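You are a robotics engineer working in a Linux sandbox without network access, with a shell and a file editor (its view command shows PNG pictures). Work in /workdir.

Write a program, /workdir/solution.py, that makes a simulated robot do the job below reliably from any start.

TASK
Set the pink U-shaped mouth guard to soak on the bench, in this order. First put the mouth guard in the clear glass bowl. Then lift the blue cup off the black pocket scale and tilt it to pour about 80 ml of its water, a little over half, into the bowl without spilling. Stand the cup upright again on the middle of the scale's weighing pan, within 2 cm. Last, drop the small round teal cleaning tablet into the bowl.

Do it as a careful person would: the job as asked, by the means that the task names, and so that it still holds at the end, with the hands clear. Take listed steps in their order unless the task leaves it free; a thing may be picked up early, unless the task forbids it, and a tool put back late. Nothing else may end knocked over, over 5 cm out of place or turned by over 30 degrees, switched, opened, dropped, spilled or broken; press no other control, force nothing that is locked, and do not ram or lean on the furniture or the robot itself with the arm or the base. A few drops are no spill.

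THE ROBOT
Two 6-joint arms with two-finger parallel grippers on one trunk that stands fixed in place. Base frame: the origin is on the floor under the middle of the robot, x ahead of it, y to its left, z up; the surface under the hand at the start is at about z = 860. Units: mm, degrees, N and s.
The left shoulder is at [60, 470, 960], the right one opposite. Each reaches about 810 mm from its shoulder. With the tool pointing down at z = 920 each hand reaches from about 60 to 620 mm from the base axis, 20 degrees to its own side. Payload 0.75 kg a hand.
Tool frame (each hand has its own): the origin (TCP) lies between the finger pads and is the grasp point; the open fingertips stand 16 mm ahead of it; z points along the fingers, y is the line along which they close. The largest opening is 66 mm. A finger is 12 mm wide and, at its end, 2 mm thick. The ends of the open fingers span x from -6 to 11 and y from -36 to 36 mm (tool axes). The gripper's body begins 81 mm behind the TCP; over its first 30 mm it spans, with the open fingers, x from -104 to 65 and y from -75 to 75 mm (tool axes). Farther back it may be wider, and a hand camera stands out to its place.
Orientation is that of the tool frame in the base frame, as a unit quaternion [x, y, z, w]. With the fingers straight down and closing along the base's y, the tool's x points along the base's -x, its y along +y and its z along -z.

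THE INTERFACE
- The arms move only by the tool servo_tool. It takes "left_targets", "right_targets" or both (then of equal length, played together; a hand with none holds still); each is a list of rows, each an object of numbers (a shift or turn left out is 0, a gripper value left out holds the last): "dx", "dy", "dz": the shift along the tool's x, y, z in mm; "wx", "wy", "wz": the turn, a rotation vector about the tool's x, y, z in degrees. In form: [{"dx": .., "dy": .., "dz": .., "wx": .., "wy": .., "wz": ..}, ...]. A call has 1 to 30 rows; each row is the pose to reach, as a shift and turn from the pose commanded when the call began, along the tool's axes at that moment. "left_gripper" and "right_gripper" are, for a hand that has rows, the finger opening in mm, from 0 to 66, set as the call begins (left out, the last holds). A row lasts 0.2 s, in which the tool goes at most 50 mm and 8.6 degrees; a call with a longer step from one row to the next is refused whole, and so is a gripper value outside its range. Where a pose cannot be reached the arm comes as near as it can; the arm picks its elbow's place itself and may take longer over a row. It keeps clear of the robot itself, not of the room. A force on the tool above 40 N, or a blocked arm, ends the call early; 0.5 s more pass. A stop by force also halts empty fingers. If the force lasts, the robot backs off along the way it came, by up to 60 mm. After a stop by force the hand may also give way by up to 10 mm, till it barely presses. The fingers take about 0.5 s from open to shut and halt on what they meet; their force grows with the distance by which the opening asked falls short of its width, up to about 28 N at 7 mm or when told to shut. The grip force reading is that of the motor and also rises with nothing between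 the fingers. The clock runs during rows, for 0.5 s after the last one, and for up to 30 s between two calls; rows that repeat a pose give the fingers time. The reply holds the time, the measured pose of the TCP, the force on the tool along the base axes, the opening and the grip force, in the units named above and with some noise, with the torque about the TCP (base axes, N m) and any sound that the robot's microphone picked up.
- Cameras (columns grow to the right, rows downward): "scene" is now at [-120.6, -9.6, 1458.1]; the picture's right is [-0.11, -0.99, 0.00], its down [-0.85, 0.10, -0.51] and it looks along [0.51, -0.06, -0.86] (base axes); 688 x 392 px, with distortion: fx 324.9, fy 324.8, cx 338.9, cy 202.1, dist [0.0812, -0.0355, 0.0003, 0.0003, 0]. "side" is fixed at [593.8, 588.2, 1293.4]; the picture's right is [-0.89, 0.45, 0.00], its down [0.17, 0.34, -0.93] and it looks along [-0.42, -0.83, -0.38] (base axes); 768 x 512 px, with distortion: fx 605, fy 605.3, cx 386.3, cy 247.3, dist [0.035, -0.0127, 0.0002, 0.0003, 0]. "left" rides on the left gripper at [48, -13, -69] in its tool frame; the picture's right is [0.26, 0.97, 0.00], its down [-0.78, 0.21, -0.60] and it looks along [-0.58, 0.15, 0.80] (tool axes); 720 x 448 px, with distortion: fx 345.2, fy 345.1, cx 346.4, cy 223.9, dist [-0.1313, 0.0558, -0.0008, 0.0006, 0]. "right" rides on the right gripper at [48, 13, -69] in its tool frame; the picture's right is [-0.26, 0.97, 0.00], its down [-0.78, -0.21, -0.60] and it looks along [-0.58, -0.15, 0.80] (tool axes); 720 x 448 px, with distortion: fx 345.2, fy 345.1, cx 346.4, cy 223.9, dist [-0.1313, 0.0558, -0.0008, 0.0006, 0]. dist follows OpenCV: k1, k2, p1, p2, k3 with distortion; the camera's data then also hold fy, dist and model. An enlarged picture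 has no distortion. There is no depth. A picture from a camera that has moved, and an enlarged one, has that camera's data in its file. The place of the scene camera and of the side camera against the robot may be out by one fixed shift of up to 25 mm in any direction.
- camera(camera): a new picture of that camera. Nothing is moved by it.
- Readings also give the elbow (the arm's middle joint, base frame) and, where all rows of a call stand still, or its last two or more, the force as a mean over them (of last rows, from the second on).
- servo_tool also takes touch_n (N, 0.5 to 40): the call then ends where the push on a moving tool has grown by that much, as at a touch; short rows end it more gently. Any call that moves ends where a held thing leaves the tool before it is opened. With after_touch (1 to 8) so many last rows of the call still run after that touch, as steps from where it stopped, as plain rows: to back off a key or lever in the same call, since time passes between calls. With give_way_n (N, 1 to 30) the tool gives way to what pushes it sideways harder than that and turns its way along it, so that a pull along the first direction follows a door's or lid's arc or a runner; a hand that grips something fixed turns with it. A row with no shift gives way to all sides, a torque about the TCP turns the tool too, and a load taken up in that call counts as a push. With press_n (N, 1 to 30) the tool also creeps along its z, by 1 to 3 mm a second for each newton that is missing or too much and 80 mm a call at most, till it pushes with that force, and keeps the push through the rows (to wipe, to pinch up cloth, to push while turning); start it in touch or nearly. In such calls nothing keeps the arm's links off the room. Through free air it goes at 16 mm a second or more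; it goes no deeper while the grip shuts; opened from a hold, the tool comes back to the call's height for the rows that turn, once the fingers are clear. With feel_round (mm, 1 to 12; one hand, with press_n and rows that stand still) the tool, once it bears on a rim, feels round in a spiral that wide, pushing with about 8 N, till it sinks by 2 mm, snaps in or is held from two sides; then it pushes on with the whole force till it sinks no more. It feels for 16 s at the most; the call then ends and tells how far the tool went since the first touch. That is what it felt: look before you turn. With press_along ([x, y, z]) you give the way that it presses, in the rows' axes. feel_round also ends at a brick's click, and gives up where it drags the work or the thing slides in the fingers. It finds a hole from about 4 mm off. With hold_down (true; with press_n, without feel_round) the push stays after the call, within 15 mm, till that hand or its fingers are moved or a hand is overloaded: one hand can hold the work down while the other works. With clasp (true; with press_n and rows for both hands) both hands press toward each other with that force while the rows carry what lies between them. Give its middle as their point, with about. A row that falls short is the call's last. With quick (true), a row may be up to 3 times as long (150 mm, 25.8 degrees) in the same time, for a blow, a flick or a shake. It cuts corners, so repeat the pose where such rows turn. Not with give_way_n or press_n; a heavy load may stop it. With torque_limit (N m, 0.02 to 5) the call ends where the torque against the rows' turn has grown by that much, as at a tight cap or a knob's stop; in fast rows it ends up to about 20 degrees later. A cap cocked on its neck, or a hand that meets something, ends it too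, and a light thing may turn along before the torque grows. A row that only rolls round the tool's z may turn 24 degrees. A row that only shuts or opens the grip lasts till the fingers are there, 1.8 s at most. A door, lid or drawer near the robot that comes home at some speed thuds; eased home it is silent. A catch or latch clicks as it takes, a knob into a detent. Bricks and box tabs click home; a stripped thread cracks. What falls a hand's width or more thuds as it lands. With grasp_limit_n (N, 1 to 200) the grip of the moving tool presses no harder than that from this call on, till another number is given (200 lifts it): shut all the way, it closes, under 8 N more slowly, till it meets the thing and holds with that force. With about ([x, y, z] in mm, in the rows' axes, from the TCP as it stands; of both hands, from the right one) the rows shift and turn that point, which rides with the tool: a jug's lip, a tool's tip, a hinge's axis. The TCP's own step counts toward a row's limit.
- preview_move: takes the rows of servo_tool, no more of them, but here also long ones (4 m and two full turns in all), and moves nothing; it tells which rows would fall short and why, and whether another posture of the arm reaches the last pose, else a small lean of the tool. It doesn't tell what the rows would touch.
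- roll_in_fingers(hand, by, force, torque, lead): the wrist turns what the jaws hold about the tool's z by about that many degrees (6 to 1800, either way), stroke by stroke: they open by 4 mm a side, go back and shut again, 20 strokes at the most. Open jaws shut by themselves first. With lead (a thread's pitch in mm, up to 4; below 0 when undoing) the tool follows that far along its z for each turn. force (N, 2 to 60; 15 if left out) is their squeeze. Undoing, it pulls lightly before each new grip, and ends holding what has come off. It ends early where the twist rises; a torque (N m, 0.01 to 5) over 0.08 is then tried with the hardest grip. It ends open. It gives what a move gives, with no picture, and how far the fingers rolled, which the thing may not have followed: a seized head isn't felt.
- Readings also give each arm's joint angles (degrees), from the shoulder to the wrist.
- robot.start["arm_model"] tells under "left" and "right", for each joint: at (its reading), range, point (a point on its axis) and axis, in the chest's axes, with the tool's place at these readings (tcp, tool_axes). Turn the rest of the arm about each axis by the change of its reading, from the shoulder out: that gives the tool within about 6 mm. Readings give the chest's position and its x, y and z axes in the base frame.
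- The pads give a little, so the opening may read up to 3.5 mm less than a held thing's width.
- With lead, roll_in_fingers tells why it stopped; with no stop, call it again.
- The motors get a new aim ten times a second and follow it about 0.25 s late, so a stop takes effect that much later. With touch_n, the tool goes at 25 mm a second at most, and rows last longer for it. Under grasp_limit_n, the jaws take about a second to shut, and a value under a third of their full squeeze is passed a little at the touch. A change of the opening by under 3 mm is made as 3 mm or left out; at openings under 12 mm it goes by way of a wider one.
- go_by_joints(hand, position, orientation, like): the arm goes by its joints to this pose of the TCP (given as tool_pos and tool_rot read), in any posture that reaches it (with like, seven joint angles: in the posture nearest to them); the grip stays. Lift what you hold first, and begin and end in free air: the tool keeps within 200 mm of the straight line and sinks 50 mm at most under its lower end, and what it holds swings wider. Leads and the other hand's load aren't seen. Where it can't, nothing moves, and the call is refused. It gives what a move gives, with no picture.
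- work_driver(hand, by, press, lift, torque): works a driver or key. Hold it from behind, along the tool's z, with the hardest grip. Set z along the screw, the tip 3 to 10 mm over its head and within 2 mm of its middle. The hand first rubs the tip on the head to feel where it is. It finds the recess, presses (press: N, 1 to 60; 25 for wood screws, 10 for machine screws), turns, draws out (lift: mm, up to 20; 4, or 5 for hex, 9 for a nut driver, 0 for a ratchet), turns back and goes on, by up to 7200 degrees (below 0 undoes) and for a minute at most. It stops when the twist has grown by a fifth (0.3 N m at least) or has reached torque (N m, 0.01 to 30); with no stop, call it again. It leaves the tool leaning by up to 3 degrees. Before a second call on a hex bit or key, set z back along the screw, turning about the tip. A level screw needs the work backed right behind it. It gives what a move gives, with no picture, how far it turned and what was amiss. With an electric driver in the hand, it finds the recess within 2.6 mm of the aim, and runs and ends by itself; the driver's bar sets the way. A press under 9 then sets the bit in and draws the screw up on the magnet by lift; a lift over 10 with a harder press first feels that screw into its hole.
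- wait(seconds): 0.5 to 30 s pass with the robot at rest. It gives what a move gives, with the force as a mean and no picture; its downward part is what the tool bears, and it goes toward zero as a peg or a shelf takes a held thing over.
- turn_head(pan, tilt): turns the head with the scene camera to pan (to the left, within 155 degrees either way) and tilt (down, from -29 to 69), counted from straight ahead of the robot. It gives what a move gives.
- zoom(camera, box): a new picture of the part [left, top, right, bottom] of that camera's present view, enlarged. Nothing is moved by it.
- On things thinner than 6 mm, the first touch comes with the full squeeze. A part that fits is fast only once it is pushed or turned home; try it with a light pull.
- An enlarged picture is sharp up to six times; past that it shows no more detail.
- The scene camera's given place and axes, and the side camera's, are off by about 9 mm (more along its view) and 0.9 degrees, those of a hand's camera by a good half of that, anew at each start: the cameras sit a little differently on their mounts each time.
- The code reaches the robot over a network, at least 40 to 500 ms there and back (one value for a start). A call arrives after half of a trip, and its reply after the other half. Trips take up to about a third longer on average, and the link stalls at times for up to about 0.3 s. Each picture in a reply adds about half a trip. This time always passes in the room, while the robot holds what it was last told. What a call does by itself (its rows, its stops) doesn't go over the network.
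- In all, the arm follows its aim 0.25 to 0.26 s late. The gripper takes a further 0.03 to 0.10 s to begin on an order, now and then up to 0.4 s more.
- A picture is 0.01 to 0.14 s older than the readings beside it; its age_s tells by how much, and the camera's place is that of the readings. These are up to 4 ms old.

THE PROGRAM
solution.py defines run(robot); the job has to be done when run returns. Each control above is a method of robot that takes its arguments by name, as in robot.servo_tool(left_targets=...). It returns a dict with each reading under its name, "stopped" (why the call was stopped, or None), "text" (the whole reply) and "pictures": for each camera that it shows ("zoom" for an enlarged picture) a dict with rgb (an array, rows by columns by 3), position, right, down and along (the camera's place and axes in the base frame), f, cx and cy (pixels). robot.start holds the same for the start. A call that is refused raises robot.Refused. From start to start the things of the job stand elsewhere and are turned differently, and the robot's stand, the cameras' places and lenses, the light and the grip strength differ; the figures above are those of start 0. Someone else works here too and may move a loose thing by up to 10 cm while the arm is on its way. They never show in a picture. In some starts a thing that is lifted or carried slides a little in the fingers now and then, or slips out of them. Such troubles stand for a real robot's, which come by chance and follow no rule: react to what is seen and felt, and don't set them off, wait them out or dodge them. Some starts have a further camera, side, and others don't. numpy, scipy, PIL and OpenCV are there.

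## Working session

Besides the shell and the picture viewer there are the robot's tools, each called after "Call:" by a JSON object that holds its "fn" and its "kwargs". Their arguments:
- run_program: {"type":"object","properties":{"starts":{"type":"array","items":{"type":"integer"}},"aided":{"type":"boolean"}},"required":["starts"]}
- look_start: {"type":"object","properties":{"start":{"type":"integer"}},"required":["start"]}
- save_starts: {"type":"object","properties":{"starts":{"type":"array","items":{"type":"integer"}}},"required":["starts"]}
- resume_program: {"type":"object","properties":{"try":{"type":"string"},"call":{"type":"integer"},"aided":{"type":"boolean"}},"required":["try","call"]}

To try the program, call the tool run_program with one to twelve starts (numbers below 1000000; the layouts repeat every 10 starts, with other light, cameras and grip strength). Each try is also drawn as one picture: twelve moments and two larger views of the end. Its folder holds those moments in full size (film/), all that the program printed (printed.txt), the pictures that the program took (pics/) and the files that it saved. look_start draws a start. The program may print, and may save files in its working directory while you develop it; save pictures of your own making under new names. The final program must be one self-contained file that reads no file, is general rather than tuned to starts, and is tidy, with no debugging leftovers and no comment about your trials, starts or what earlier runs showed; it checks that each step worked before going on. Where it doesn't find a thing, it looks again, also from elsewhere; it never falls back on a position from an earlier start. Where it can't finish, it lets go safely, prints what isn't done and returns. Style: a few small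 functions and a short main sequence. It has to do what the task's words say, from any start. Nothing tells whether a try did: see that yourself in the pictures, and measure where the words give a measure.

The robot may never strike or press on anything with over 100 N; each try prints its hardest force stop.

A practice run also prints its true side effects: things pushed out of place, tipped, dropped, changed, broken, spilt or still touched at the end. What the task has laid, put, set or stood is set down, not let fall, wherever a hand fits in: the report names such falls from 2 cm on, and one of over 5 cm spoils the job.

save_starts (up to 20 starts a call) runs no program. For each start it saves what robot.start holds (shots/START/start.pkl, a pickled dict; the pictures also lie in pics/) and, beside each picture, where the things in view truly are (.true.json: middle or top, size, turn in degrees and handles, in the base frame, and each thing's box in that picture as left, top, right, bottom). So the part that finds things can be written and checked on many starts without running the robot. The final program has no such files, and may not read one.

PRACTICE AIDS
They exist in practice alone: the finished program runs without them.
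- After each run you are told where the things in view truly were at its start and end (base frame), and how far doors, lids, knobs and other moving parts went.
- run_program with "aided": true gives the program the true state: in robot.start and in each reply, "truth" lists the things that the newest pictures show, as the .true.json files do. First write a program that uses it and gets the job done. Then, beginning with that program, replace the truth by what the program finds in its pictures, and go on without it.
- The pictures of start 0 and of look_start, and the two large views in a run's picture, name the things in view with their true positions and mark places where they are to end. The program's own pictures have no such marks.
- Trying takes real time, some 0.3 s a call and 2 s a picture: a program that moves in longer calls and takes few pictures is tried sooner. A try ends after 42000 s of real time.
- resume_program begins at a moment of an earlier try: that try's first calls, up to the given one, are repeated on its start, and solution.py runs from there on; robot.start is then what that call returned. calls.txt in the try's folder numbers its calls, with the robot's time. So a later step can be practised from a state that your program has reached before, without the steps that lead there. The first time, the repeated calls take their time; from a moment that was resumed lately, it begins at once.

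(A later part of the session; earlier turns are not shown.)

View /tmp/m.png

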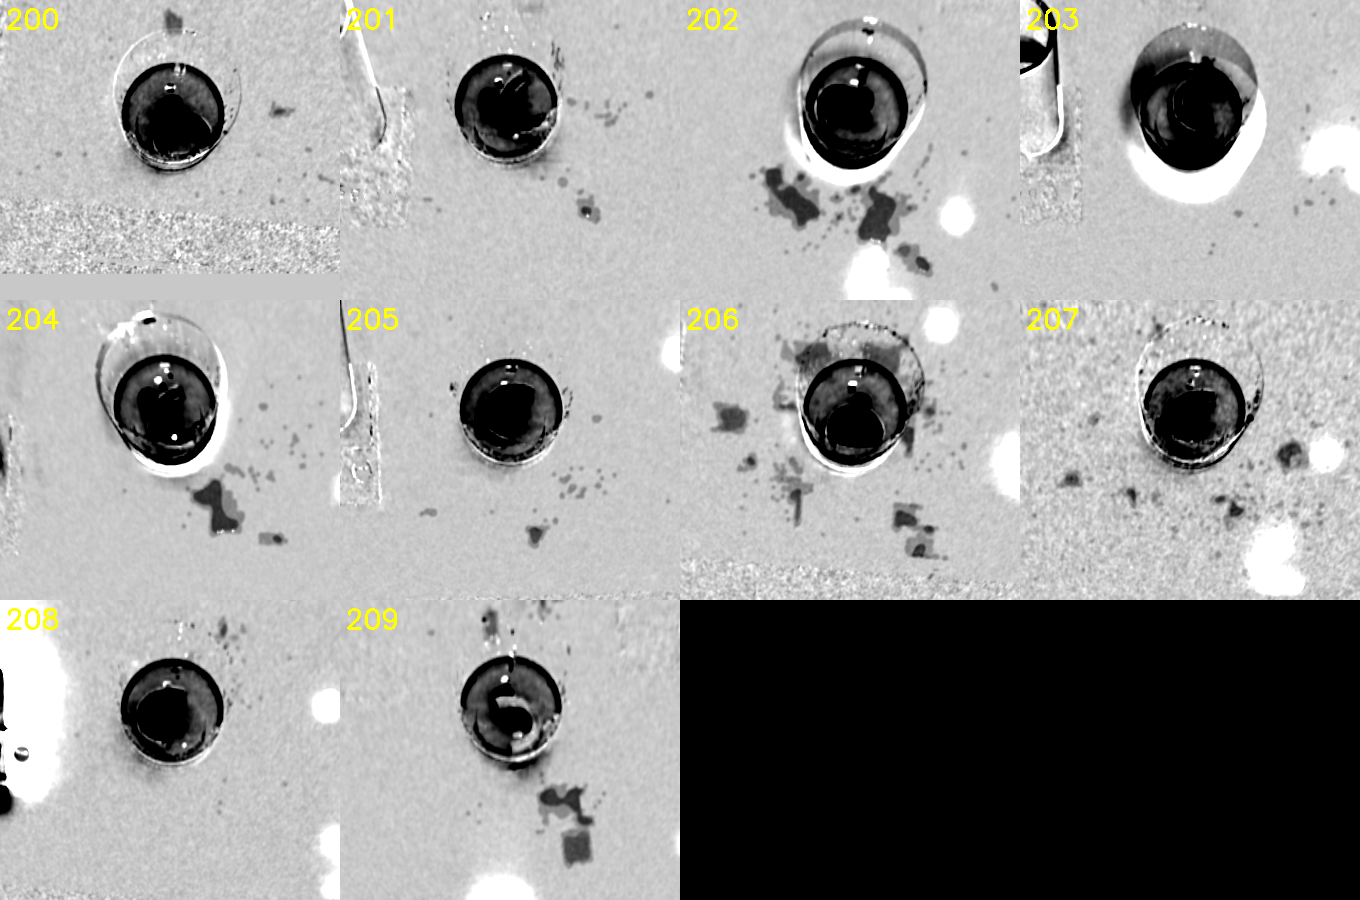

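```bash
cd /workdir; cat mk.sh; wc -l dev/main.py; sed -n 1,420p dev/main.py
```

```text
#!/bin/bash
# mk.sh [final] : build solution.py
cd /workdir; python3 - "$@" <<'P'
import sys
s=open('dev/main.py').read().replace('@@FIGURES@@',open('dev/figures.txt').read())
if sys.argv[1:]!=['final']: s+=open('dev/wrap.py').read()+''.join('\n'+a for a in sys.argv[1:])+'\n'
open('solution.py','w').write(s)
P
python3 -c "import solution"
701 dev/main.py
"""Sets a mouth guard to soak: guard into the bowl, 80 ml from the cup, cup back on the scale, tablet into the bowl.

The head camera finds the things and reads the scale; the hand cameras guide the last part of each reach.
Units are mm, degrees and grams, in the base frame.
"""
from collections import namedtuple
from contextlib import suppress

import cv2
import numpy as np
from scipy.spatial.transform import Rotation

UP, LEVEL = np.array([0.0, 0.0, 1.0]), np.eye(3)
BENCH, PAN = 860.0, 879.0
WORK_AREA = np.array([400.0, -40.0, BENCH])
HAND, REACH = 200.0, 590.0       # from the wrist to the TCP, and at most from the shoulder to the wrist
TIPS = 16.0                      # how far the fingertips stand ahead of the TCP
THIN, THICK = (5, 24), (50, 65)  # openings that hold the mouth guard or the tablet, and the cup
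SIDE_PITCH = 35                  # how far the hand points down while it holds the cup upright
WATER, LEAST_WATER = 80, 66      # grams to pour, and the least that counts as that
LIGHTEST_CUP = 40                # a scale that shows less does not bear the cup

# The tilt at which the cup runs down to a given weight, and the pour row by row, counted from that tilt.
TILT_BY_WEIGHT = (62, 72, 85, 99, 115, 127, 155, 180, 202, 236), (86, 81, 77, 73, 69.5, 67, 61, 56, 51, 41)
POUR = np.array([-23, -18, -13, -8, -4, 0, 0, 0, 0, -8, -16, -23])

# A flat thing: its hue against the bench (log red/green + j log blue/green), its size (width, length and
# the root of its area), how far the log of each of these may be off, and the height of its middle.
Patch = namedtuple("Patch", "name hue size leeway z")
GUARD = Patch("the mouth guard", 0.30 + 0.10j, (39, 56, 33), (0.35, 0.35, 0.35), BENCH + 5)
TABLET = Patch("the tablet", -0.65 + 0.04j, (19, 21, 19), (0.95, 0.4, 0.5), BENCH + 4)
DISPLAY = Patch("the scale's display", -0.13 + 0j, (21, 50, 31), (0.35, 0.35, 0.35), PAN - 2)

# How dark the display's figures 0 to 9 and its "g" are, in 8 rows of 6 cells.
FIGURES = """@@FIGURES@@""".split()


class Trouble(Exception):
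    """A step did not go as it should."""


def check(condition, complaint):
    if not condition:
        raise Trouble(complaint)


# ---------------------------------------------------------------- geometry

def turn(vector):
    return Rotation.from_rotvec(vector, degrees=True).as_matrix()


def unit(v):
    return v / np.linalg.norm(v, axis=-1, keepdims=True)


def apart(a, b):
    return np.linalg.norm((a - b)[..., :2], axis=-1)


def grid(*spans):
    """All shifts within the (half width, step) of each axis."""
    return np.stack(np.meshgrid(*[np.arange(-half, half + 0.1, step) for half, step in spans]), -1).reshape(-1, 3)


def rings(*radii_and_heights):
    angles = np.linspace(0, 2 * np.pi, 48, endpoint=False)
    return np.array([[r * np.cos(a), r * np.sin(a), z] for r, z in radii_and_heights for a in angles])


CUP, BOWL = rings((30, 0), (36, 95)), rings((39.5, 4), (48.5, 14), (58, 51))


# ---------------------------------------------------------------- pictures

class View:
    """A picture with its camera: maps between pixels and the base frame."""

    def __init__(self, picture):
        self.rgb = picture["rgb"].astype(np.float32)
        self.size = np.array(self.rgb.shape[1::-1])
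        self.place = np.array(picture["position"], float)
        self.axes = Rotation.from_matrix(np.column_stack([picture[k] for k in ("right", "down", "along")])).as_matrix()
        self.f = np.array([picture["f"], picture.get("fy", picture["f"])])
        self.middle = np.array([picture["cx"], picture["cy"]])
        self.dist = np.array(picture.get("dist", np.zeros(5)), float)

    def pixels(self, points):
        local = (points - self.place) @ self.axes
        xy = local[..., :2] / np.maximum(local[..., 2:], 1.0)
        r2 = np.minimum((xy ** 2).sum(-1, keepdims=True), 2.0)
        k1, k2, p1, p2, _ = self.dist
        skew = 2 * xy * (xy @ [p2, p1])[..., None] + r2 * [p2, p1]
        return (xy * (1 + k1 * r2 + k2 * r2 ** 2) + skew) * self.f + self.middle

    def points(self, pixels, z):
        xy = cv2.undistortPoints(((pixels - self.middle) / self.f)[:, None], np.eye(3), self.dist)[:, 0]
        rays = np.column_stack([xy, np.ones(len(xy))]) @ self.axes.T
        return self.place + rays * (z - self.place[2]) / np.minimum(rays[:, 2:], -0.05)

    def per_mm(self, place):
        return self.f[0] / np.linalg.norm(place - self.place)

    def shades(self):
        """The hue and the log brightness of each pixel, both counted from the bench's."""
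        red, green, blue = np.log(cv2.GaussianBlur(self.rgb, (0, 0), 0.8) + 8).transpose(2, 0, 1)
        bench = green >= np.median(green)
        red, blue, green = (image - np.median(image[bench]) for image in (red - green, blue - green, green))
        return red + 1j * blue, green


def sample(image, pixels):
    return cv2.remap(image, np.float32(pixels), None, cv2.INTER_LINEAR, borderValue=np.nan)


def coloured(view, patch):
    hue, light = view.shades()
    likeness = hue / patch.hue
    return (likeness.real - abs(likeness.imag) > 0.45) & (abs(likeness) < 2) & (light > -1.6)


def find_patches(view, patch, near, reach, rise=0.0):
    """The points of each thing within reach of a place whose colour and size fit, the likeliest first."""
    _, labels, stats, middles = cv2.connectedComponentsWithStats(np.uint8(coloured(view, patch)))
    found = []
    for label in 1 + np.flatnonzero(stats[1:, cv2.CC_STAT_AREA] > 30):
        points = view.points(np.argwhere(labels == label)[:, ::-1], patch.z + rise)
        pixel = np.diff(view.points(middles[label] + [[1, 0], [0, 0], [0, 1]], patch.z + rise), axis=0)
        size = *sorted(cv2.minAreaRect(np.float32(points[:, :2]))[1]), (len(points) * abs(np.cross(*pixel)[2])) ** 0.5
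        misfit, way = max(abs(np.log(np.divide(size, patch.size) + 1e-6)) / patch.leeway), apart(points.mean(0), near)
        if misfit < 1 and way < reach:
            found.append((misfit + (way / reach) ** 2, points))
    return [points for _, points in sorted(found, key=lambda item: item[0])]


def find_patch(view, patch, near, reach, rise=0.0):
    found = find_patches(view, patch, near, reach, rise)
    check(found, patch.name + " is not to be seen")
    return found[0]


def outline(view, body, R, t):
    """The edges (pairs of body points) that bound a convex body in the picture."""
    local = (body @ R.T + t - view.place) @ view.axes
    hull = cv2.convexHull(np.float32(local[:, :2] / np.maximum(local[:, 2:], 1.0)), returnPoints=False)[:, 0]
    return np.stack([body[hull], body[np.roll(hull, -1)]], 1)


def spread(view, edges, R, t, count):
    """Body points spread evenly along the edges, with their pixels and outward normals."""
    along = edges[:, 1] - edges[:, 0]
    ends = np.cumsum(np.linalg.norm(along, axis=1))
    way = (np.arange(count) + 0.5) * ends[-1] / count
    i = np.searchsorted(ends, way)
    points = edges[i, 1] - unit(along[i]) * (ends[i] - way)[:, None]
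    pixels = view.pixels(points @ R.T + t)
    tangents = unit(view.pixels((points + 0.1 * unit(along[i])) @ R.T + t) - pixels + 1e-9)
    return points, pixels, tangents[:, ::-1] * [1, -1]


def search(view, image, body, R, t, shifts, gap):
    """Of the shifted places of a body, the one where the image falls off all along its outline."""
    points, _, normals = spread(view, outline(view, body, R, t), R, t, 60)
    across = normals * gap * view.per_mm(t)
    image = cv2.GaussianBlur(image, (5, 5), 0)
    scores = []
    for part in np.array_split(shifts, len(shifts) // 20000 + 1):
        pixels = view.pixels(points @ R.T + t + part[:, None])
        fall = sample(image, pixels - across) - sample(image, pixels + across)
        scores.extend(np.nansum(np.clip(fall, -1, 1), axis=1))
    return t + shifts[np.argmax(scores)]


def fit(view, image, edges_at, R, t, reaches, slack, least):
    """Moves a body till its edges lie where the image falls off. Gives its pose and the share of edge that fits."""
    image, slack, x = cv2.GaussianBlur(image, (7, 7), 1.2), np.array(slack, float), np.zeros(6)
    for reach in np.array(reaches) * view.per_mm(t):
        now = turn(x[:3]) @ R, t + x[3:]
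        points, pixels, normals = spread(view, edges_at(*now), *now, 240)
        steps = np.arange(-np.ceil(max(reach, 3)), np.ceil(max(reach, 3)) + 0.1, 0.5)
        profiles = sample(image, pixels[:, None] + steps[:, None] * normals[:, None])
        fall = np.nan_to_num(-np.gradient(profiles, 0.5, axis=1))
        k = np.clip((fall * (1 - 0.4 * (steps / steps[-1]) ** 2)).argmax(1), 1, len(steps) - 2)
        a, b, c = (fall[np.arange(len(k)), k + j] for j in (-1, 0, 1))
        found = pixels + normals * (steps[k] + 0.25 * np.clip((a - c) / (a - 2 * b + c - 1e-9), -2, 2))[:, None]

        def misses(x):
            moved = view.pixels(points @ (turn(x[:3]) @ R).T + t + x[3:])
            return ((moved - found) * normals).sum(1) * (b > least)

        soft = max(0.5, 0.2 * reach)
        for _ in range(5):
            miss = misses(x)
            slopes = np.column_stack([(misses(x + d) - miss) / 0.01 for d in 0.01 * np.eye(6)])
            weights = 0.25 / (soft ** 2 + miss ** 2) / (1 + (miss / (3 * soft)) ** 2)
            x = x - np.linalg.solve(slopes.T * weights @ slopes + np.diag(slack ** -2),
                                    slopes.T @ (weights * miss) + x / slack ** 2)
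    return turn(x[:3]) @ R, t + x[3:], np.mean((b > least) & (abs(misses(x)) < 1.5))


def see_cup(view, R, t, reach, rise, least=0.25):
    """The cup's axes and the middle of its foot, within reach sideways and within rise up or down."""
    blueness = (view.rgb[..., 2] - view.rgb[..., 0]) / 40
    t = search(view, blueness, CUP, R, t, grid((reach, 3), (reach, 3), (rise, 4)), 3)
    R, t, share = fit(view, blueness, lambda *pose: outline(view, CUP, *pose), R, t,
                      (8, 5, 3, 2, 1), (3, 3, 3, 20, 20, 0.3 + rise), 0.035)
    check(share > least, "the cup is not to be seen")
    return R, t


def see_bowl(view, near, reach, rise=0, least=0.4):
    """The middle of the bowl's foot. Glass shows as a little bluer and darker than the bench behind it."""
    hue, light = view.shades()
    glass = np.float32((hue.imag - hue.real - 0.15 * light) / 0.025)
    glass[(abs(hue) > 0.12) | (light < -1.1)] = np.nan
    t = search(view, glass, BOWL, LEVEL, near, grid((reach, 4), (reach, 4), (0, 1)), 4)
    t = search(view, glass, BOWL, LEVEL, t, grid((16, 2), (16, 2), (rise, 4)), 2.5)
    _, t, share = fit(view, glass, lambda *pose: outline(view, BOWL, *pose), LEVEL, t,
                      (4, 3, 2, 1.5), [0.2 + rise / 8] * 3 + [15, 15, 0.3 + rise], 0.13)
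    check(share > least, "the bowl is not to be seen")
    return t


def display_pose(points):
    """The middle of the scale's display, and the ways to its right and to its top, scaled to its seen length."""
    middle, sides, angle = cv2.minAreaRect(np.float32(points[:, :2]))
    right = turn(UP * (angle if sides[0] > sides[1] else angle + 90))[:, 0]
    right = right * -np.sign(right[1]) * max(sides) / DISPLAY.size[1]
    return np.array([*middle, DISPLAY.z]), right, np.cross(UP, right)


def figure_at(view, middle, right, top):
    """The 8 by 6 cells of the figure that stands at this place of the display."""
    across, down = np.meshgrid(np.linspace(-4.4, 4.4, 24), np.linspace(-6.5, 6.5, 32))
    ink = -sample(view.rgb.mean(2), view.pixels(middle + across[..., None] * right - down[..., None] * top))
    cells = cv2.resize(ink, (6, 8), interpolation=cv2.INTER_AREA).ravel()
    return unit(cells - cells.mean())


def read_display(view, middle, right, top):
    """The grams that the scale shows; its text is centred."""
    figures = np.array([list(map(int, cells)) for cells in FIGURES], float)
    figures = unit(figures - figures.mean(1, keepdims=True))
    for count in (3, 2, 1):
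        places = middle + np.outer(9.1 * np.r_[:count, count + 0.56] - 4.55 * count - 2.85, right) + 1.6 * top
        matches = np.array([[figures @ figure_at(view, place + shift, right, top) for place in places]
                            for shift in grid((1, 0.5), (1, 0.5), (0, 1))]).max(0)
        if matches[-1, 10] > 0.8 and matches[:-1, :10].max(1).min() > 0.8:
            return int("".join(map(str, matches[:-1, :10].argmax(1))))
    raise Trouble("the scale cannot be read")


def finger_edges(width):
    corners = np.array([[14.2, 15.5, -15.3], [7.7, 2.1, 16.1], [7.7, 0, 16.1], [-2.1, 0, 16.1], [-18.5, 4.5, -30.3]])
    one = (corners + [0, width / 2, 0])[[[1, 0], [3, 2], [4, 3]]]
    return np.concatenate([one, one[:, ::-1] * [1, -1, 1]])


# ---------------------------------------------------------------- the robot

class Head:
    """The head camera. Its places are true among themselves, but lie a little off from where the arms feel them."""

    def __init__(self, robot):
        self.robot, self.rise, self.pan = robot, 0.0, None

    def face(self, pan):
        if pan != self.pan:
            self.robot.turn_head(pan=pan, tilt=48)
            self.wide, self.pan = View(self.robot.camera(camera="scene")["pictures"]["scene"]), pan

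    def look(self, place, radius):
        half = self.wide.per_mm(place) * radius * self.wide.size / self.wide.size[1]
        middle = np.clip(self.wide.pixels(place - self.rise * UP), half, self.wide.size - half)
        box = [*map(float, middle - half), *map(float, middle + half)]
        view = View(self.robot.zoom(camera="scene", box=box)["pictures"]["zoom"])
        view.place[2] += self.rise
        return view

    def survey(self, name, guess, confirm):
        """The first guess from a wide picture that a closer look confirms. The head looks to either side if need be."""
        for pan in (0, -20, 20):
            self.face(pan)
            with suppress(Trouble):
                for near in guess(self.look(WORK_AREA + [0, 9 * pan, 0], 250)):
                    with suppress(Trouble):
                        return confirm(near)
        raise Trouble(name + " is not to be seen")

    def patch(self, patch, then=lambda view, points: points):
        def confirm(points):
            view = self.look(points.mean(0), 78)
            return then(view, find_patch(view, patch, points.mean(0), 30))
        return self.survey(patch.name, lambda view: find_patches(view, patch, WORK_AREA, 430), confirm)

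    def bowl_near(self, near, reach=24):
        return see_bowl(self.look(near + 25 * UP, 75 + 0.7 * reach), near, reach)

    def bowl(self):
        return self.survey("the bowl", lambda view: [see_bowl(view, WORK_AREA, 300)], self.bowl_near)

    def sees_in(self, bowl, patch):
        """Whether a good part of the thing shows in the bowl."""
        view = self.look(bowl + 25 * UP, 80)
        places = bowl + 12 * UP + grid((42, 1), (42, 1), (0, 1))
        shown = sample(np.float32(coloured(view, patch)), view.pixels(places[apart(places, bowl) < 42])[None])
        return np.nansum(shown) > patch.size[2] ** 2 / 6

    def scale(self):
        """The middle of the weighing pan and the grams shown."""
        def read(view, points):
            middle, right, top = display_pose(points)
            return middle + 12.7 * right + 65.7 * top + 2 * UP, read_display(view, middle, right, top)
        return self.patch(DISPLAY, read)

    def cup(self, pan):
        """The middle of the cup's foot, on the pan or off it."""
        def guess(view):
            yield pan
            yield see_cup(view, LEVEL, pan, 210, 0)[1]
        return self.survey("the cup", guess, lambda near: see_cup(self.look(near + 45 * UP, 100), LEVEL, near, 48, 36, 0.6)[1])


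class Arm:
    """An arm with its camera. A pose is x, y, z, pitch and roll; the hand's heading follows from its place."""

    def __init__(self, robot, side, yaw):
        self.robot, self.side, self.yaw = robot, side, yaw
        self.shoulder = np.add(robot.start["chest position"], robot.start["arm_model"][side]["point"][1])
        self.bench, self.cup, self.taken = BENCH, None, None
        self.note(robot.start)
        self.adopt()
        view = View(robot.start["pictures"][side])
        R, t, _ = fit(view, -view.rgb.mean(2), lambda *_: finger_edges(self.width), self.rot, self.pos,
                      (12, 8, 4, 2, 1, 0.5), (0.35, 0.35, 0.35, 6, 6, 6), 4)
        self.mount = R.T @ view.axes, R.T @ (view.place - t)

    def note(self, reply):
        self.pos, self.width = np.array(reply[self.side + "_tool_pos"]), reply[self.side + "_width"]
        self.rot = Rotation.from_quat(reply[self.side + "_tool_rot"]).as_matrix()
        self.squeeze = reply[self.side + "_grip_force"]

    def axes(self, place, pitch=-90, roll=0):
        """The tool's axes; by default a level frame: ahead, left, up. The yaw keeps the wrist off its dead point."""
        x, y, _ = place - self.shoulder
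        heading = np.degrees(np.arctan2(y, x)) + self.yaw
        return Rotation.from_euler("ZYZ", [heading, 90 + pitch, roll], degrees=True).as_matrix()

    def steepest(self, place):
        """The steepest pitch at which the arm reaches this place without being stretched out."""
        ahead, _, up = way = (place - self.shoulder) @ self.axes(place)
        cosine = (way @ way + HAND ** 2 - REACH ** 2) / (2 * HAND * np.hypot(ahead, up))
        pitch = np.degrees(np.arccos(np.clip(cosine, -1, 1)) - np.arctan2(up, ahead))
        check(pitch > 8, "the %s arm does not reach so far" % self.side)
        return min(pitch, 90)

    def look(self):
        view = View(self.robot.camera(camera=self.side)["pictures"][self.side])
        view.axes, view.place = self.rot @ self.mount[0], self.pos + self.rot @ self.mount[1]
        return view

    def park(self):
        """Goes to a place beside the work area, out of the head's sight."""
        self.move(self.shoulder + [240, 0, 190], 90, 0)

    def play(self, poses, grip=None, **options):
        """Goes through the poses, one a row. With touch_n it ends at a touch."""
        if grip is not None:
            options[self.side + "_gripper"] = grip
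        for first in range(0, len(poses), 30):
            rows = []
            for pose in poses[first:first + 30]:
                axes = self.axes(pose[:3], *pose[3:])
                spin = Rotation.from_matrix(self.goal_axes.T @ axes).as_rotvec(degrees=True)
                shift = (pose - self.goal)[:3] @ self.goal_axes
                rows.append(dict(zip(("dx", "dy", "dz", "wx", "wy", "wz"), map(float, [*shift, *spin]))))
            reply = self.robot.servo_tool(**{self.side + "_targets": rows}, **options)
            self.note(reply)
            if reply["stopped"] or "out of reach" in reply["text"]:
                self.adopt()
                return check("touch_n" in options and reply["stopped"], "the %s arm was held up" % self.side)
            self.goal, self.goal_axes = pose, axes

    def adopt(self):
        """Takes the measured pose as the commanded one, as the robot does after a stop."""
        frame = self.axes(self.pos)
        ahead, _, up = self.rot[:, 2] @ frame
        pitch = np.degrees(np.arctan2(-up, ahead))
        x, y, _ = self.rot[:, 0] @ self.axes(self.pos, pitch)
        self.goal, self.goal_axes = np.array([*self.pos, pitch, np.degrees(np.arctan2(y, x))]), self.rot

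    def move(self, place=None, pitch=None, roll=None, step=25, **options):
        """Goes straight there, in rows of step mm or 5 degrees, with the hand flatter where the reach asks for it."""
        goal = [*(self.goal[:3] if place is None else place),
                self.goal[3] if pitch is None else pitch, self.goal[4] if roll is None else roll]
        path = np.linspace(self.goal, goal, 300)
        path[1:, 3] = [min(pose[3], self.steepest(pose[:3])) for pose in path[1:]]
        turns = Rotation.from_matrix([self.axes(pose[:3], *pose[3:]) for pose in path])
        rows = np.cumsum(np.maximum(np.linalg.norm(np.diff(path[:, :3], axis=0), axis=1) / step,
                                    np.degrees((turns[1:] * turns[:-1].inv()).magnitude()) / 5) + 1e-6)
        marks = np.linspace(0, rows[-1], int(rows[-1]) + 2)[1:]
        self.play(path[1:][np.searchsorted(rows, marks)], **options)

    def shift(self, way, **options):
        self.move(self.goal[:3] + way, **options)

    def steer(self, place, pitch=None, roll=None, step=8, **options):
        """Moves so that the reading, which trails the command, comes to this place."""
        self.move(self.goal[:3] + place - self.pos, pitch, roll, step, **options)

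    def grip(self, width, force=200):
        self.robot.servo_tool(**{self.side + "_targets": [{}], self.side + "_gripper": width}, grasp_limit_n=force)
        self.note(self.robot.wait(seconds=0.8))

    def holds(self, least, most):
        self.note(self.robot.wait(seconds=0.5))
        return least < self.width < most and self.squeeze > 3


# ---------------------------------------------------------------- the mouth guard and the tablet
```

```bash
cd /workdir; sed -n 420,800p dev/main.py
```

```text
# ---------------------------------------------------------------- the mouth guard and the tablet

def pinch(arm, patch, points, front_of, depth):
    """Picks a flat thing off the bench by its foremost part, of this depth. Gives the way to its front."""
    for look, height in enumerate((150, 90, 58, 36, 28, 28, 28, 28, 28, 28)):
        if look:
            points = find_patch(arm.look(), patch, points.mean(0), 50 if look == 1 else 22, arm.bench - BENCH)
        if look < 2:
            front = front_of(points)
            x, y, _ = front @ arm.axes(points.mean(0), 90, arm.goal[4])
            roll = arm.goal[4] + (np.degrees(np.arctan2(-x, y)) + 90) % 180 - 90
        spot = points[points @ front > (points @ front).max() - depth].mean(0)
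        spot[:2] -= 11 * arm.rot[:2, 2]       # a slanting hand's pads lie ahead of the TCP
        if look > 4 and apart(spot, arm.pos) < 2.5:
            break
        (arm.steer if look else arm.move)(spot + height * UP, 90, roll, grip=40)
    check(apart(spot, arm.pos) < 6, "the hand does not come over " + patch.name)
    hang = 20 * abs(arm.rot[2, 1]) - TIPS * arm.rot[2, 2]
    arm.steer(np.array([*spot[:2], arm.bench + hang - 14]), step=2, touch_n=8)
    arm.bench = np.clip(arm.pos[2] - hang, BENCH - 8, BENCH + 8)
    arm.grip(0, 15)
    arm.taken = arm.pos, *arm.goal[3:]
    arm.shift(125 * UP, step=15)
    check(arm.holds(*THIN), patch.name + " is not in the fingers")
    return front


def let_go_in_bowl(arm, bowl, roll, reach, aim):
    """Carries what the hand holds into the bowl and opens there.

    It reaches so far from the fingertips along the tool's y; aim is the TCP's way from the bowl's middle
    and the height of its lowest part."""
    for look, back in enumerate((90, 55, 20, 0)):
        pitch = arm.steepest(bowl + arm.axes(bowl) @ [20, 0, 55])
        axes = arm.axes(bowl, pitch, roll)
        hang = -min((axes @ [0, y, TIPS])[2] for y in (0, reach))
        (arm.steer if look else arm.move)(bowl + (66 + hang) * UP - back * axes[:, 2], pitch, roll, 20)
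        if back:
            bowl = see_bowl(arm.look(), bowl, 16 if look else 48, 12, 0.2)
    check(arm.holds(*THIN), "it slipped out of the fingers")
    leeway = arm.axes(bowl) @ [min(90 - pitch, 36) / 3, 0, max(58 - pitch, 0)]     # for the lower finger, at the rim
    for height in (35, 12, 0):
        arm.steer(bowl + aim + leeway + (hang + height) * UP, pitch, step=6)
    arm.grip(arm.width + 8)
    arm.shift(60 * UP, step=8)
    arm.shift(25 * UP - 60 * axes[:, 2])


def front_of(points):
    """The way from a U's open side, the longest edge of its hull, to its bend."""
    hull = points[cv2.convexHull(np.float32(points[:, :2]), returnPoints=False)[:, 0]]
    edges = np.roll(hull, -1, axis=0) - hull
    longest = np.linalg.norm(edges, axis=1).argmax()
    across = np.cross(UP, unit(edges[longest]))
    return across * np.sign(across @ (points.mean(0) - hull[longest]))


class Job:
    """The steps. Each looks how things stand, says True if it is done, and else has a go at it."""

    def __init__(self, robot):
        self.head, self.left, self.right = Head(robot), Arm(robot, "left", -20), Arm(robot, "right", 0)
        self.full, self.aim, self.ends = None, WATER, None
        self.left.park()
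        self.right.park()

    def level_head(self):
        """The cup's size tells how high the head camera truly is."""
        pan, grams = self.head.scale()
        self.head.rise += (PAN if grams > LIGHTEST_CUP else BENCH) - self.head.cup(pan)[2]
        return True

    def put_guard_in(self):
        arm, bowl = self.right, self.head.bowl()
        if not arm.holds(*THIN):
            if self.head.sees_in(bowl, GUARD):
                return True
            front = pinch(arm, GUARD, self.head.patch(GUARD), front_of, 9)
            self.ends = -37 * np.sign(front @ arm.rot[:, 1])
        let_go_in_bowl(arm, bowl, -90 * np.sign(self.ends), self.ends, arm.axes(bowl) @ [9, 0, 10])

    def drop_tablet_in(self):
        arm, bowl = self.right, self.head.bowl()
        if not arm.holds(*THIN):
            if self.head.sees_in(bowl, TABLET):
                return True
            pinch(arm, TABLET, self.head.patch(TABLET), lambda points: arm.axes(points.mean(0))[:, 1], 30)
        let_go_in_bowl(arm, bowl, 90, 0, 36 * UP)

    def pour_water(self):
        if self.left.cup:
            return self.left.cup.stand()
        pan, grams = self.head.scale()
        foot, to_pour = self.head.cup(pan), False
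        if grams > LIGHTEST_CUP and apart(foot, pan) < 30:
            self.full = self.full or grams
            to_pour = self.full - grams < LEAST_WATER
            if not to_pour and apart(foot, pan) < 15:
                print("Poured %d g; the cup stands %.0f mm off the middle." % (self.full - grams, apart(foot, pan)))
                return True
        bowl = self.head.bowl()
        cup = HeldCup(self.left, self.head, foot, pan)
        cup.lift()
        if to_pour:
            cup.pour(cup.follow(bowl), grams, self.full - self.aim)
            self.aim += 6       # if that was too little, the same tilt again would add nothing
        cup.stand()


# ---------------------------------------------------------------- the cup

class HeldCup:
    """The cup, gripped from the side near its foot. Places given to it are the head's."""

    def __init__(self, arm, head, foot, pan):
        """Reaches round the cup and grips it, looking anew before each step."""
        self.arm, self.head = arm, head
        frame = arm.axes(foot)
        arm.move(foot + frame @ [-100, 0, 200], grip=66)
        arm.move(foot + frame @ [-110, 0, 135], SIDE_PITCH + 13, step=20)
        R, t = see_cup(arm.look(), LEVEL, foot, 48, 24)
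        arm.steer(t + frame @ [-95, 0, 50], SIDE_PITCH, 12, step=15)
        arm.move(roll=0)       # the wrist's play now lies as it will in the pour
        R, t = see_cup(arm.look(), R, t, 18, 12)
        self.up = R[:, 2] @ arm.axes(arm.pos)
        self.axis = UP @ arm.axes(foot, SIDE_PITCH)
        for back, rise in ((72, 22), (55, 15), (42, 10), (30, 6)):
            frame = arm.axes(t)
            arm.steer(t + R[:, 2] * (20 + rise) - back * frame[:, 0], *(self.attitude(t, R[:, 2]) if back > 50 else ()))
            R, t = see_cup(arm.look(), R, t, 15, 4 * (back > 50))
        check(abs((t + 20 * R[:, 2] - arm.pos) @ arm.axes(t)[:, 1]) < 4, "the fingers are not in line with the cup")
        arm.steer(t + 22 * R[:, 2] - 15 * frame[:, 0], step=5)
        arm.steer(t + 20 * R[:, 2], step=5)
        arm.grip(0, 10)
        arm.cup, self.offset, self.pan, self.stood = self, t - foot, pan + t - foot, R[:, 2]
        self.axes, self.foot = arm.rot.T @ R, (t - arm.pos) @ arm.rot

    def attitude(self, place, up):
        """The pitch and roll that set the cup's axis along up."""
        ahead, left, _ = np.degrees((up - self.arm.axes(place, SIDE_PITCH) @ self.axis) @ self.arm.axes(place))
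        return SIDE_PITCH + ahead, -left / np.cos(np.radians(SIDE_PITCH))

    def look(self):
        """Measures how the cup sits in the fingers now."""
        arm = self.arm
        R, t = see_cup(arm.look(), arm.rot @ self.axes, arm.pos + arm.rot @ self.foot, 12, 12)
        self.axes, self.axis, self.foot = arm.rot.T @ R, R[:, 2] @ arm.rot, (t - arm.pos) @ arm.rot

    def offset_here(self):
        """The way from where the head sees the cup now to where the arm feels it."""
        R, t = self.arm.rot @ self.axes, self.arm.pos + self.arm.rot @ self.foot
        middle = t + 48 * R[:, 2]
        R, t = see_cup(self.head.look(middle - self.offset, 100), R, t - self.offset, 18, 16, 0.5)
        return middle - t - 48 * R[:, 2]

    def lift(self):
        check(self.arm.holds(*THICK), "the cup is not in the fingers")
        self.arm.shift(135 * UP, step=10)
        check(self.arm.holds(*THICK), "the cup slipped out of the fingers")
        self.look()

    def roll_for(self, tilt, place, axes):
        """How far a hand at this place, with these axes, has to roll to tilt the cup by so much."""
        rolls = np.arange(0, -140, -0.1)
        cosines = turn(np.outer(rolls, UP)) @ self.axis @ axes.T @ self.arm.axes(place) @ self.up
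        return rolls[np.argmax(cosines < np.cos(np.radians(tilt)))]

    def pouring_pose(self, bowl, grams):
        """The place and pitch that bring the lip low over the bowl, a little short of its middle.

        Far out the hand has to lie flatter, and then keeps higher, so that the gripper's body clears the rim."""
        tilt, place, pitch = np.interp(grams, *TILT_BY_WEIGHT), bowl, SIDE_PITCH
        for _ in range(6):
            axes = self.arm.axes(place, pitch)
            axes = axes @ turn(UP * self.roll_for(tilt, place, axes))
            axis = axes @ self.axis
            lip = axes @ self.foot + 95 * axis + 36 * unit(axis * axis[2] - UP)
            ahead = unit(axis * [1, 1, 0])
            place = bowl - 18 * ahead + 6 * np.cross(UP, ahead) + (75 + 1.5 * max(30 - pitch, 0)) * UP - lip
            pitch = min(self.arm.steepest(place + 10 * UP), SIDE_PITCH)
        return place, pitch

    def carry(self, place, roll=0, step=15):
        self.arm.move(place, SIDE_PITCH, roll, step)

    def follow(self, bowl):
        """Waits beside the bowl, where the hand does not hide it from the head. Gives its place now."""
        for _ in range(3):
            self.carry(bowl + self.offset + [-10, 150, 150])
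            bowl, before = self.head.bowl_near(bowl, 120), bowl
            if apart(bowl, before) < 15:
                return bowl
        raise Trouble("the bowl does not stay in its place")

    def check_bowl(self, bowl):
        """The hand may hide the bowl now, but the head must not see it elsewhere."""
        seen = bowl
        with suppress(Trouble):
            seen = self.head.bowl_near(bowl, 120)
        check(apart(seen, bowl) < 12, "the bowl was moved")

    def pour(self, bowl, grams, wanted):
        """Pours the cup down to the wanted weight in one even sweep: a trickle would run down its wall."""
        arm = self.arm
        self.look()
        place, pitch = self.pouring_pose(bowl + self.offset, wanted)
        ready = self.roll_for(min(np.interp(grams, *TILT_BY_WEIGHT) - 15, 50), place, arm.axes(place, pitch))
        self.carry(place + 75 * UP)
        self.check_bowl(bowl)
        arm.move(place + 25 * UP, pitch, ready)
        self.look()
        arm.steer(self.pouring_pose(bowl + self.offset_here(), wanted)[0])
        self.check_bowl(bowl)
        tilts = np.interp(wanted, *TILT_BY_WEIGHT) + POUR
        rolls = [ready + self.roll_for(tilt, arm.pos, arm.rot) for tilt in tilts]
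        arm.play([np.array([*arm.goal[:4], roll]) for roll in (*rolls, ready)])

    def stand(self):
        """Stands the cup on the pan, lets go and draws the hand back level, so that it can't take the cup along."""
        arm = self.arm
        if apart(arm.pos, self.pan) > 40 or arm.pos[2] > self.pan[2] + 60:
            for above in (110, 135):
                self.carry(np.array([*arm.goal[:2], max(arm.goal[2], self.pan[2] + above)]), step=10)
            self.carry(self.pan + 135 * UP)
            with suppress(Trouble):
                self.pan = self.head.scale()[0] + self.offset
            with suppress(Trouble):
                self.look()
            attitude = self.attitude(self.pan, self.stood)
            place = self.pan - arm.axes(self.pan, *attitude) @ self.foot
            arm.move(place + 32 * UP, *attitude, step=10)
            for height in (12, 3, -2):
                arm.steer(place + height * UP, step=4)
        arm.grip(66)
        arm.cup = None
        arm.shift(arm.axes(self.pan) @ [-50, 0, 16], step=5)


# ---------------------------------------------------------------- the sequence

def clear(arm):
    """Takes the hand up and away; a hand that points ahead draws back first."""
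    if arm.pos[2] < BENCH + 220 and not arm.cup:
        if arm.pos[2] < BENCH + 120 and arm.goal[3] < 42:
            arm.shift(arm.axes(arm.pos) @ [-55, 0, 20], step=10)
        arm.move(np.array([*(arm.pos - 30 * arm.axes(arm.pos)[:, 0])[:2], BENCH + 200]), arm.goal[3])
        arm.park()


def let_go(arm):
    """Puts what the hand still holds back where it was, and clears the hand."""
    if arm.cup:
        arm.cup.stand()
    elif arm.taken and arm.holds(*THIN):
        place, pitch, roll = arm.taken
        arm.move(place + 125 * UP, pitch, roll)
        arm.steer(place + 30 * UP)
        arm.steer(place + 4 * UP, step=4)
        arm.grip(40)
    clear(arm)


def run(robot):
    job = Job(robot)
    steps = [(job.level_head, "finding the scale"), (job.put_guard_in, "putting the mouth guard in the bowl"),
             (job.pour_water, "pouring the water"), (job.drop_tablet_in, "dropping the tablet in the bowl")]
    for index, (step, name) in enumerate(steps):
        for _ in range(7):
            try:
                clear(job.left)
                clear(job.right)
                if step():
                    break
            except (Trouble, robot.Refused) as trouble:
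                print("Trouble in %s: %s." % (name, trouble))
        else:
            for arm in (job.left, job.right):
                with suppress(Trouble, robot.Refused):
                    let_go(arm)
            print("Not done: " + ", ".join(name for _, name in steps[index:]) + ".")
            return
    print("Done.")
```

```bash
cd /workdir; sed -n 800,1300p dev/main.py; cat dev/wrap.py
```

```text
# ===== development wrapper
import pickle as _pk, sys as _sys, builtins as _bi, traceback as _tb
np.set_printoptions(precision=1, suppress=True, linewidth=220)
_S = dict(log=None, n=0, T={}, time=0)
def _log(*a):
    if _S['log']: _bi.print(*a, file=_S['log'], flush=True)
def print(*a):
    _bi.print(*a); _log('>>', *a)
def _who(d=2):
    f = _sys._getframe(d); out = []
    while f and len(out) < 2:
        if f.f_code.co_name not in ('play', 'move', 'shift', 'steer', 'grip', '_play', 'run', '_call', '<lambda>', 'look', 'w', 'find', 'survey', 'carry', 'confirm'): out.append(f.f_code.co_name)
        f = f.f_back
    return out[0]
_NAMES = {'mouth guard': 'g', 'cleaning tablet': 't', 'rinse cup': 'c', 'glass blending bowl': 'b', 'pocket scale pan': 'p'}
class _Spy:
    def __init__(s, r): s.r = r; s.start = r.start; s.Refused = r.Refused
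    def __getattr__(s, k):
        def _call(**kw):
            r = getattr(s.r, k)(**kw); _S['n'] += 1; _S['last'] = r; _S['time'] = r.get('time', _S['time'])
            if r.get('stopped'): _log('   STOPPED', r['stopped'][:110])
            for l in r['text'].split('\n'):
                if 'out of reach' in l or 'sound' in l or 'hear' in l or 'left the' in l: _log('   TEXT', l[:150])
            for x in r.get('truth') or []:
                n = _NAMES.get(x['name'])
                if n:
                    c = np.array(x.get('centre', x.get('top')), float)
                    if n not in _S['T'] or np.linalg.norm(c - _S['T'][n]) > 2.5: _log('      true', n, c, 'tilt', x.get('tilt', ''), '#%d' % _S['n'])
                    if n not in _S['T'] or np.linalg.norm(c - _S['T'][n]) > 2.5: _S['T'][n] = c
            return r
        return _call
_play0 = Arm.play
def _play(s, poses, grip=None, **o):
    try: _play0(s, poses, grip, **o)
    finally: _log('#%d' % _S['n'], s.side[0], _who(), 'pos', s.pos, 'att', s.goal[3:], 'lag', s.goal[:3] - s.pos, 'w', s.width, 'F', np.array(_S['last'][s.side + '_force']).round())
Arm.play = _play
_grip0 = Arm.grip
def _grip(s, *a):
    _grip0(s, *a); _log('#%d' % _S['n'], s.side[0], 'grip', a, 'pos', s.pos, 'w', s.width, 'sq', s.squeeze)
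Arm.grip = _grip
_sees0 = Head.sees_in
def _sees(s, b, p):
    r = _sees0(s, b, p); _log('  #%d sees_in' % _S['n'], p.name, r); return r
Head.sees_in = _sees
_fit0 = fit
def fit(*a):
    R, t, q = _fit0(*a); _log('  #%d fit' % _S['n'], _who(), t, 'axis', R[:, 2] * 57.3, 'q %.2f' % q); return R, t, q
def _rec(name):
    f = globals()[name]
    def w(view, *a):
        item = dict(view=dict(view.__dict__, rgb=np.uint8(view.rgb)), args=[tuple(x) if isinstance(x, Patch) else x for x in a], out=None)
        try:
            item['out'] = f(view, *a)
            if name == 'find_patches': _log('  #%d patch' % _S['n'], a[0].name[4:10], *[x for o in item['out'] for x in (o.mean(0)[:2], np.sort(cv2.minAreaRect(np.float32(o[:, :2]))[1]))])
            if name == 'read_display': _log('  grams', item['out'])
            return item['out']
        finally:
            if _S['log']: _pk.dump(item, open('v%03d_%s.pkl' % (_S['n'], name), 'wb'))
    globals()[name] = w
for _n in ('find_patches', 'see_cup', 'see_bowl', 'read_display'): _rec(_n)
_run0 = run
def run(robot):
    _S['log'] = open('log.txt', 'w')
    try: _run0(_Spy(robot))
    except Exception: _log(_tb.format_exc()); raise
def _strip(o): return {k: (dict(v.__dict__, rgb=np.uint8(v.rgb[:2, :2])) if isinstance(v, View) else v) for k, v in o.__dict__.items() if k not in ('robot', 'arm', 'head', 'cup')}
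_job0 = Job.__init__
def _job(s, r): _S['job'] = s; _job0(s, r)
Job.__init__ = _job
_follow0 = HeldCup.follow
def _follow(s, bowl):
    b = _follow0(s, bowl); j = _S['job']
    _pk.dump(dict(n=_S['n'], bowl=b, full=j.full, cup=_strip(s), left=_strip(j.left), right=_strip(j.right), head=_strip(j.head)), open('state.pkl', 'wb')); _log('STATE', _S['n'])
    return b
HeldCup.follow = _follow
def _restore(robot, path):
    _S['log'] = open('log.txt', 'w'); st = _pk.load(open(path, 'rb')); r = _Spy(robot); _S['n'] = st['n']
    def mk(c, d, **k):
        o = c.__new__(c); o.__dict__.update(d, **k); return o
    head = mk(Head, st['head'], robot=r); head.wide = mk(View, head.wide)
    left, right = mk(Arm, st['left'], robot=r, cup=None), mk(Arm, st['right'], robot=r, cup=None)
    left.cup = mk(HeldCup, st['cup'], arm=left, head=head)
    return mk(Job, {}, head=head, left=left, right=right, full=st['full'], aim=WATER, ends=None), st['bowl']
```

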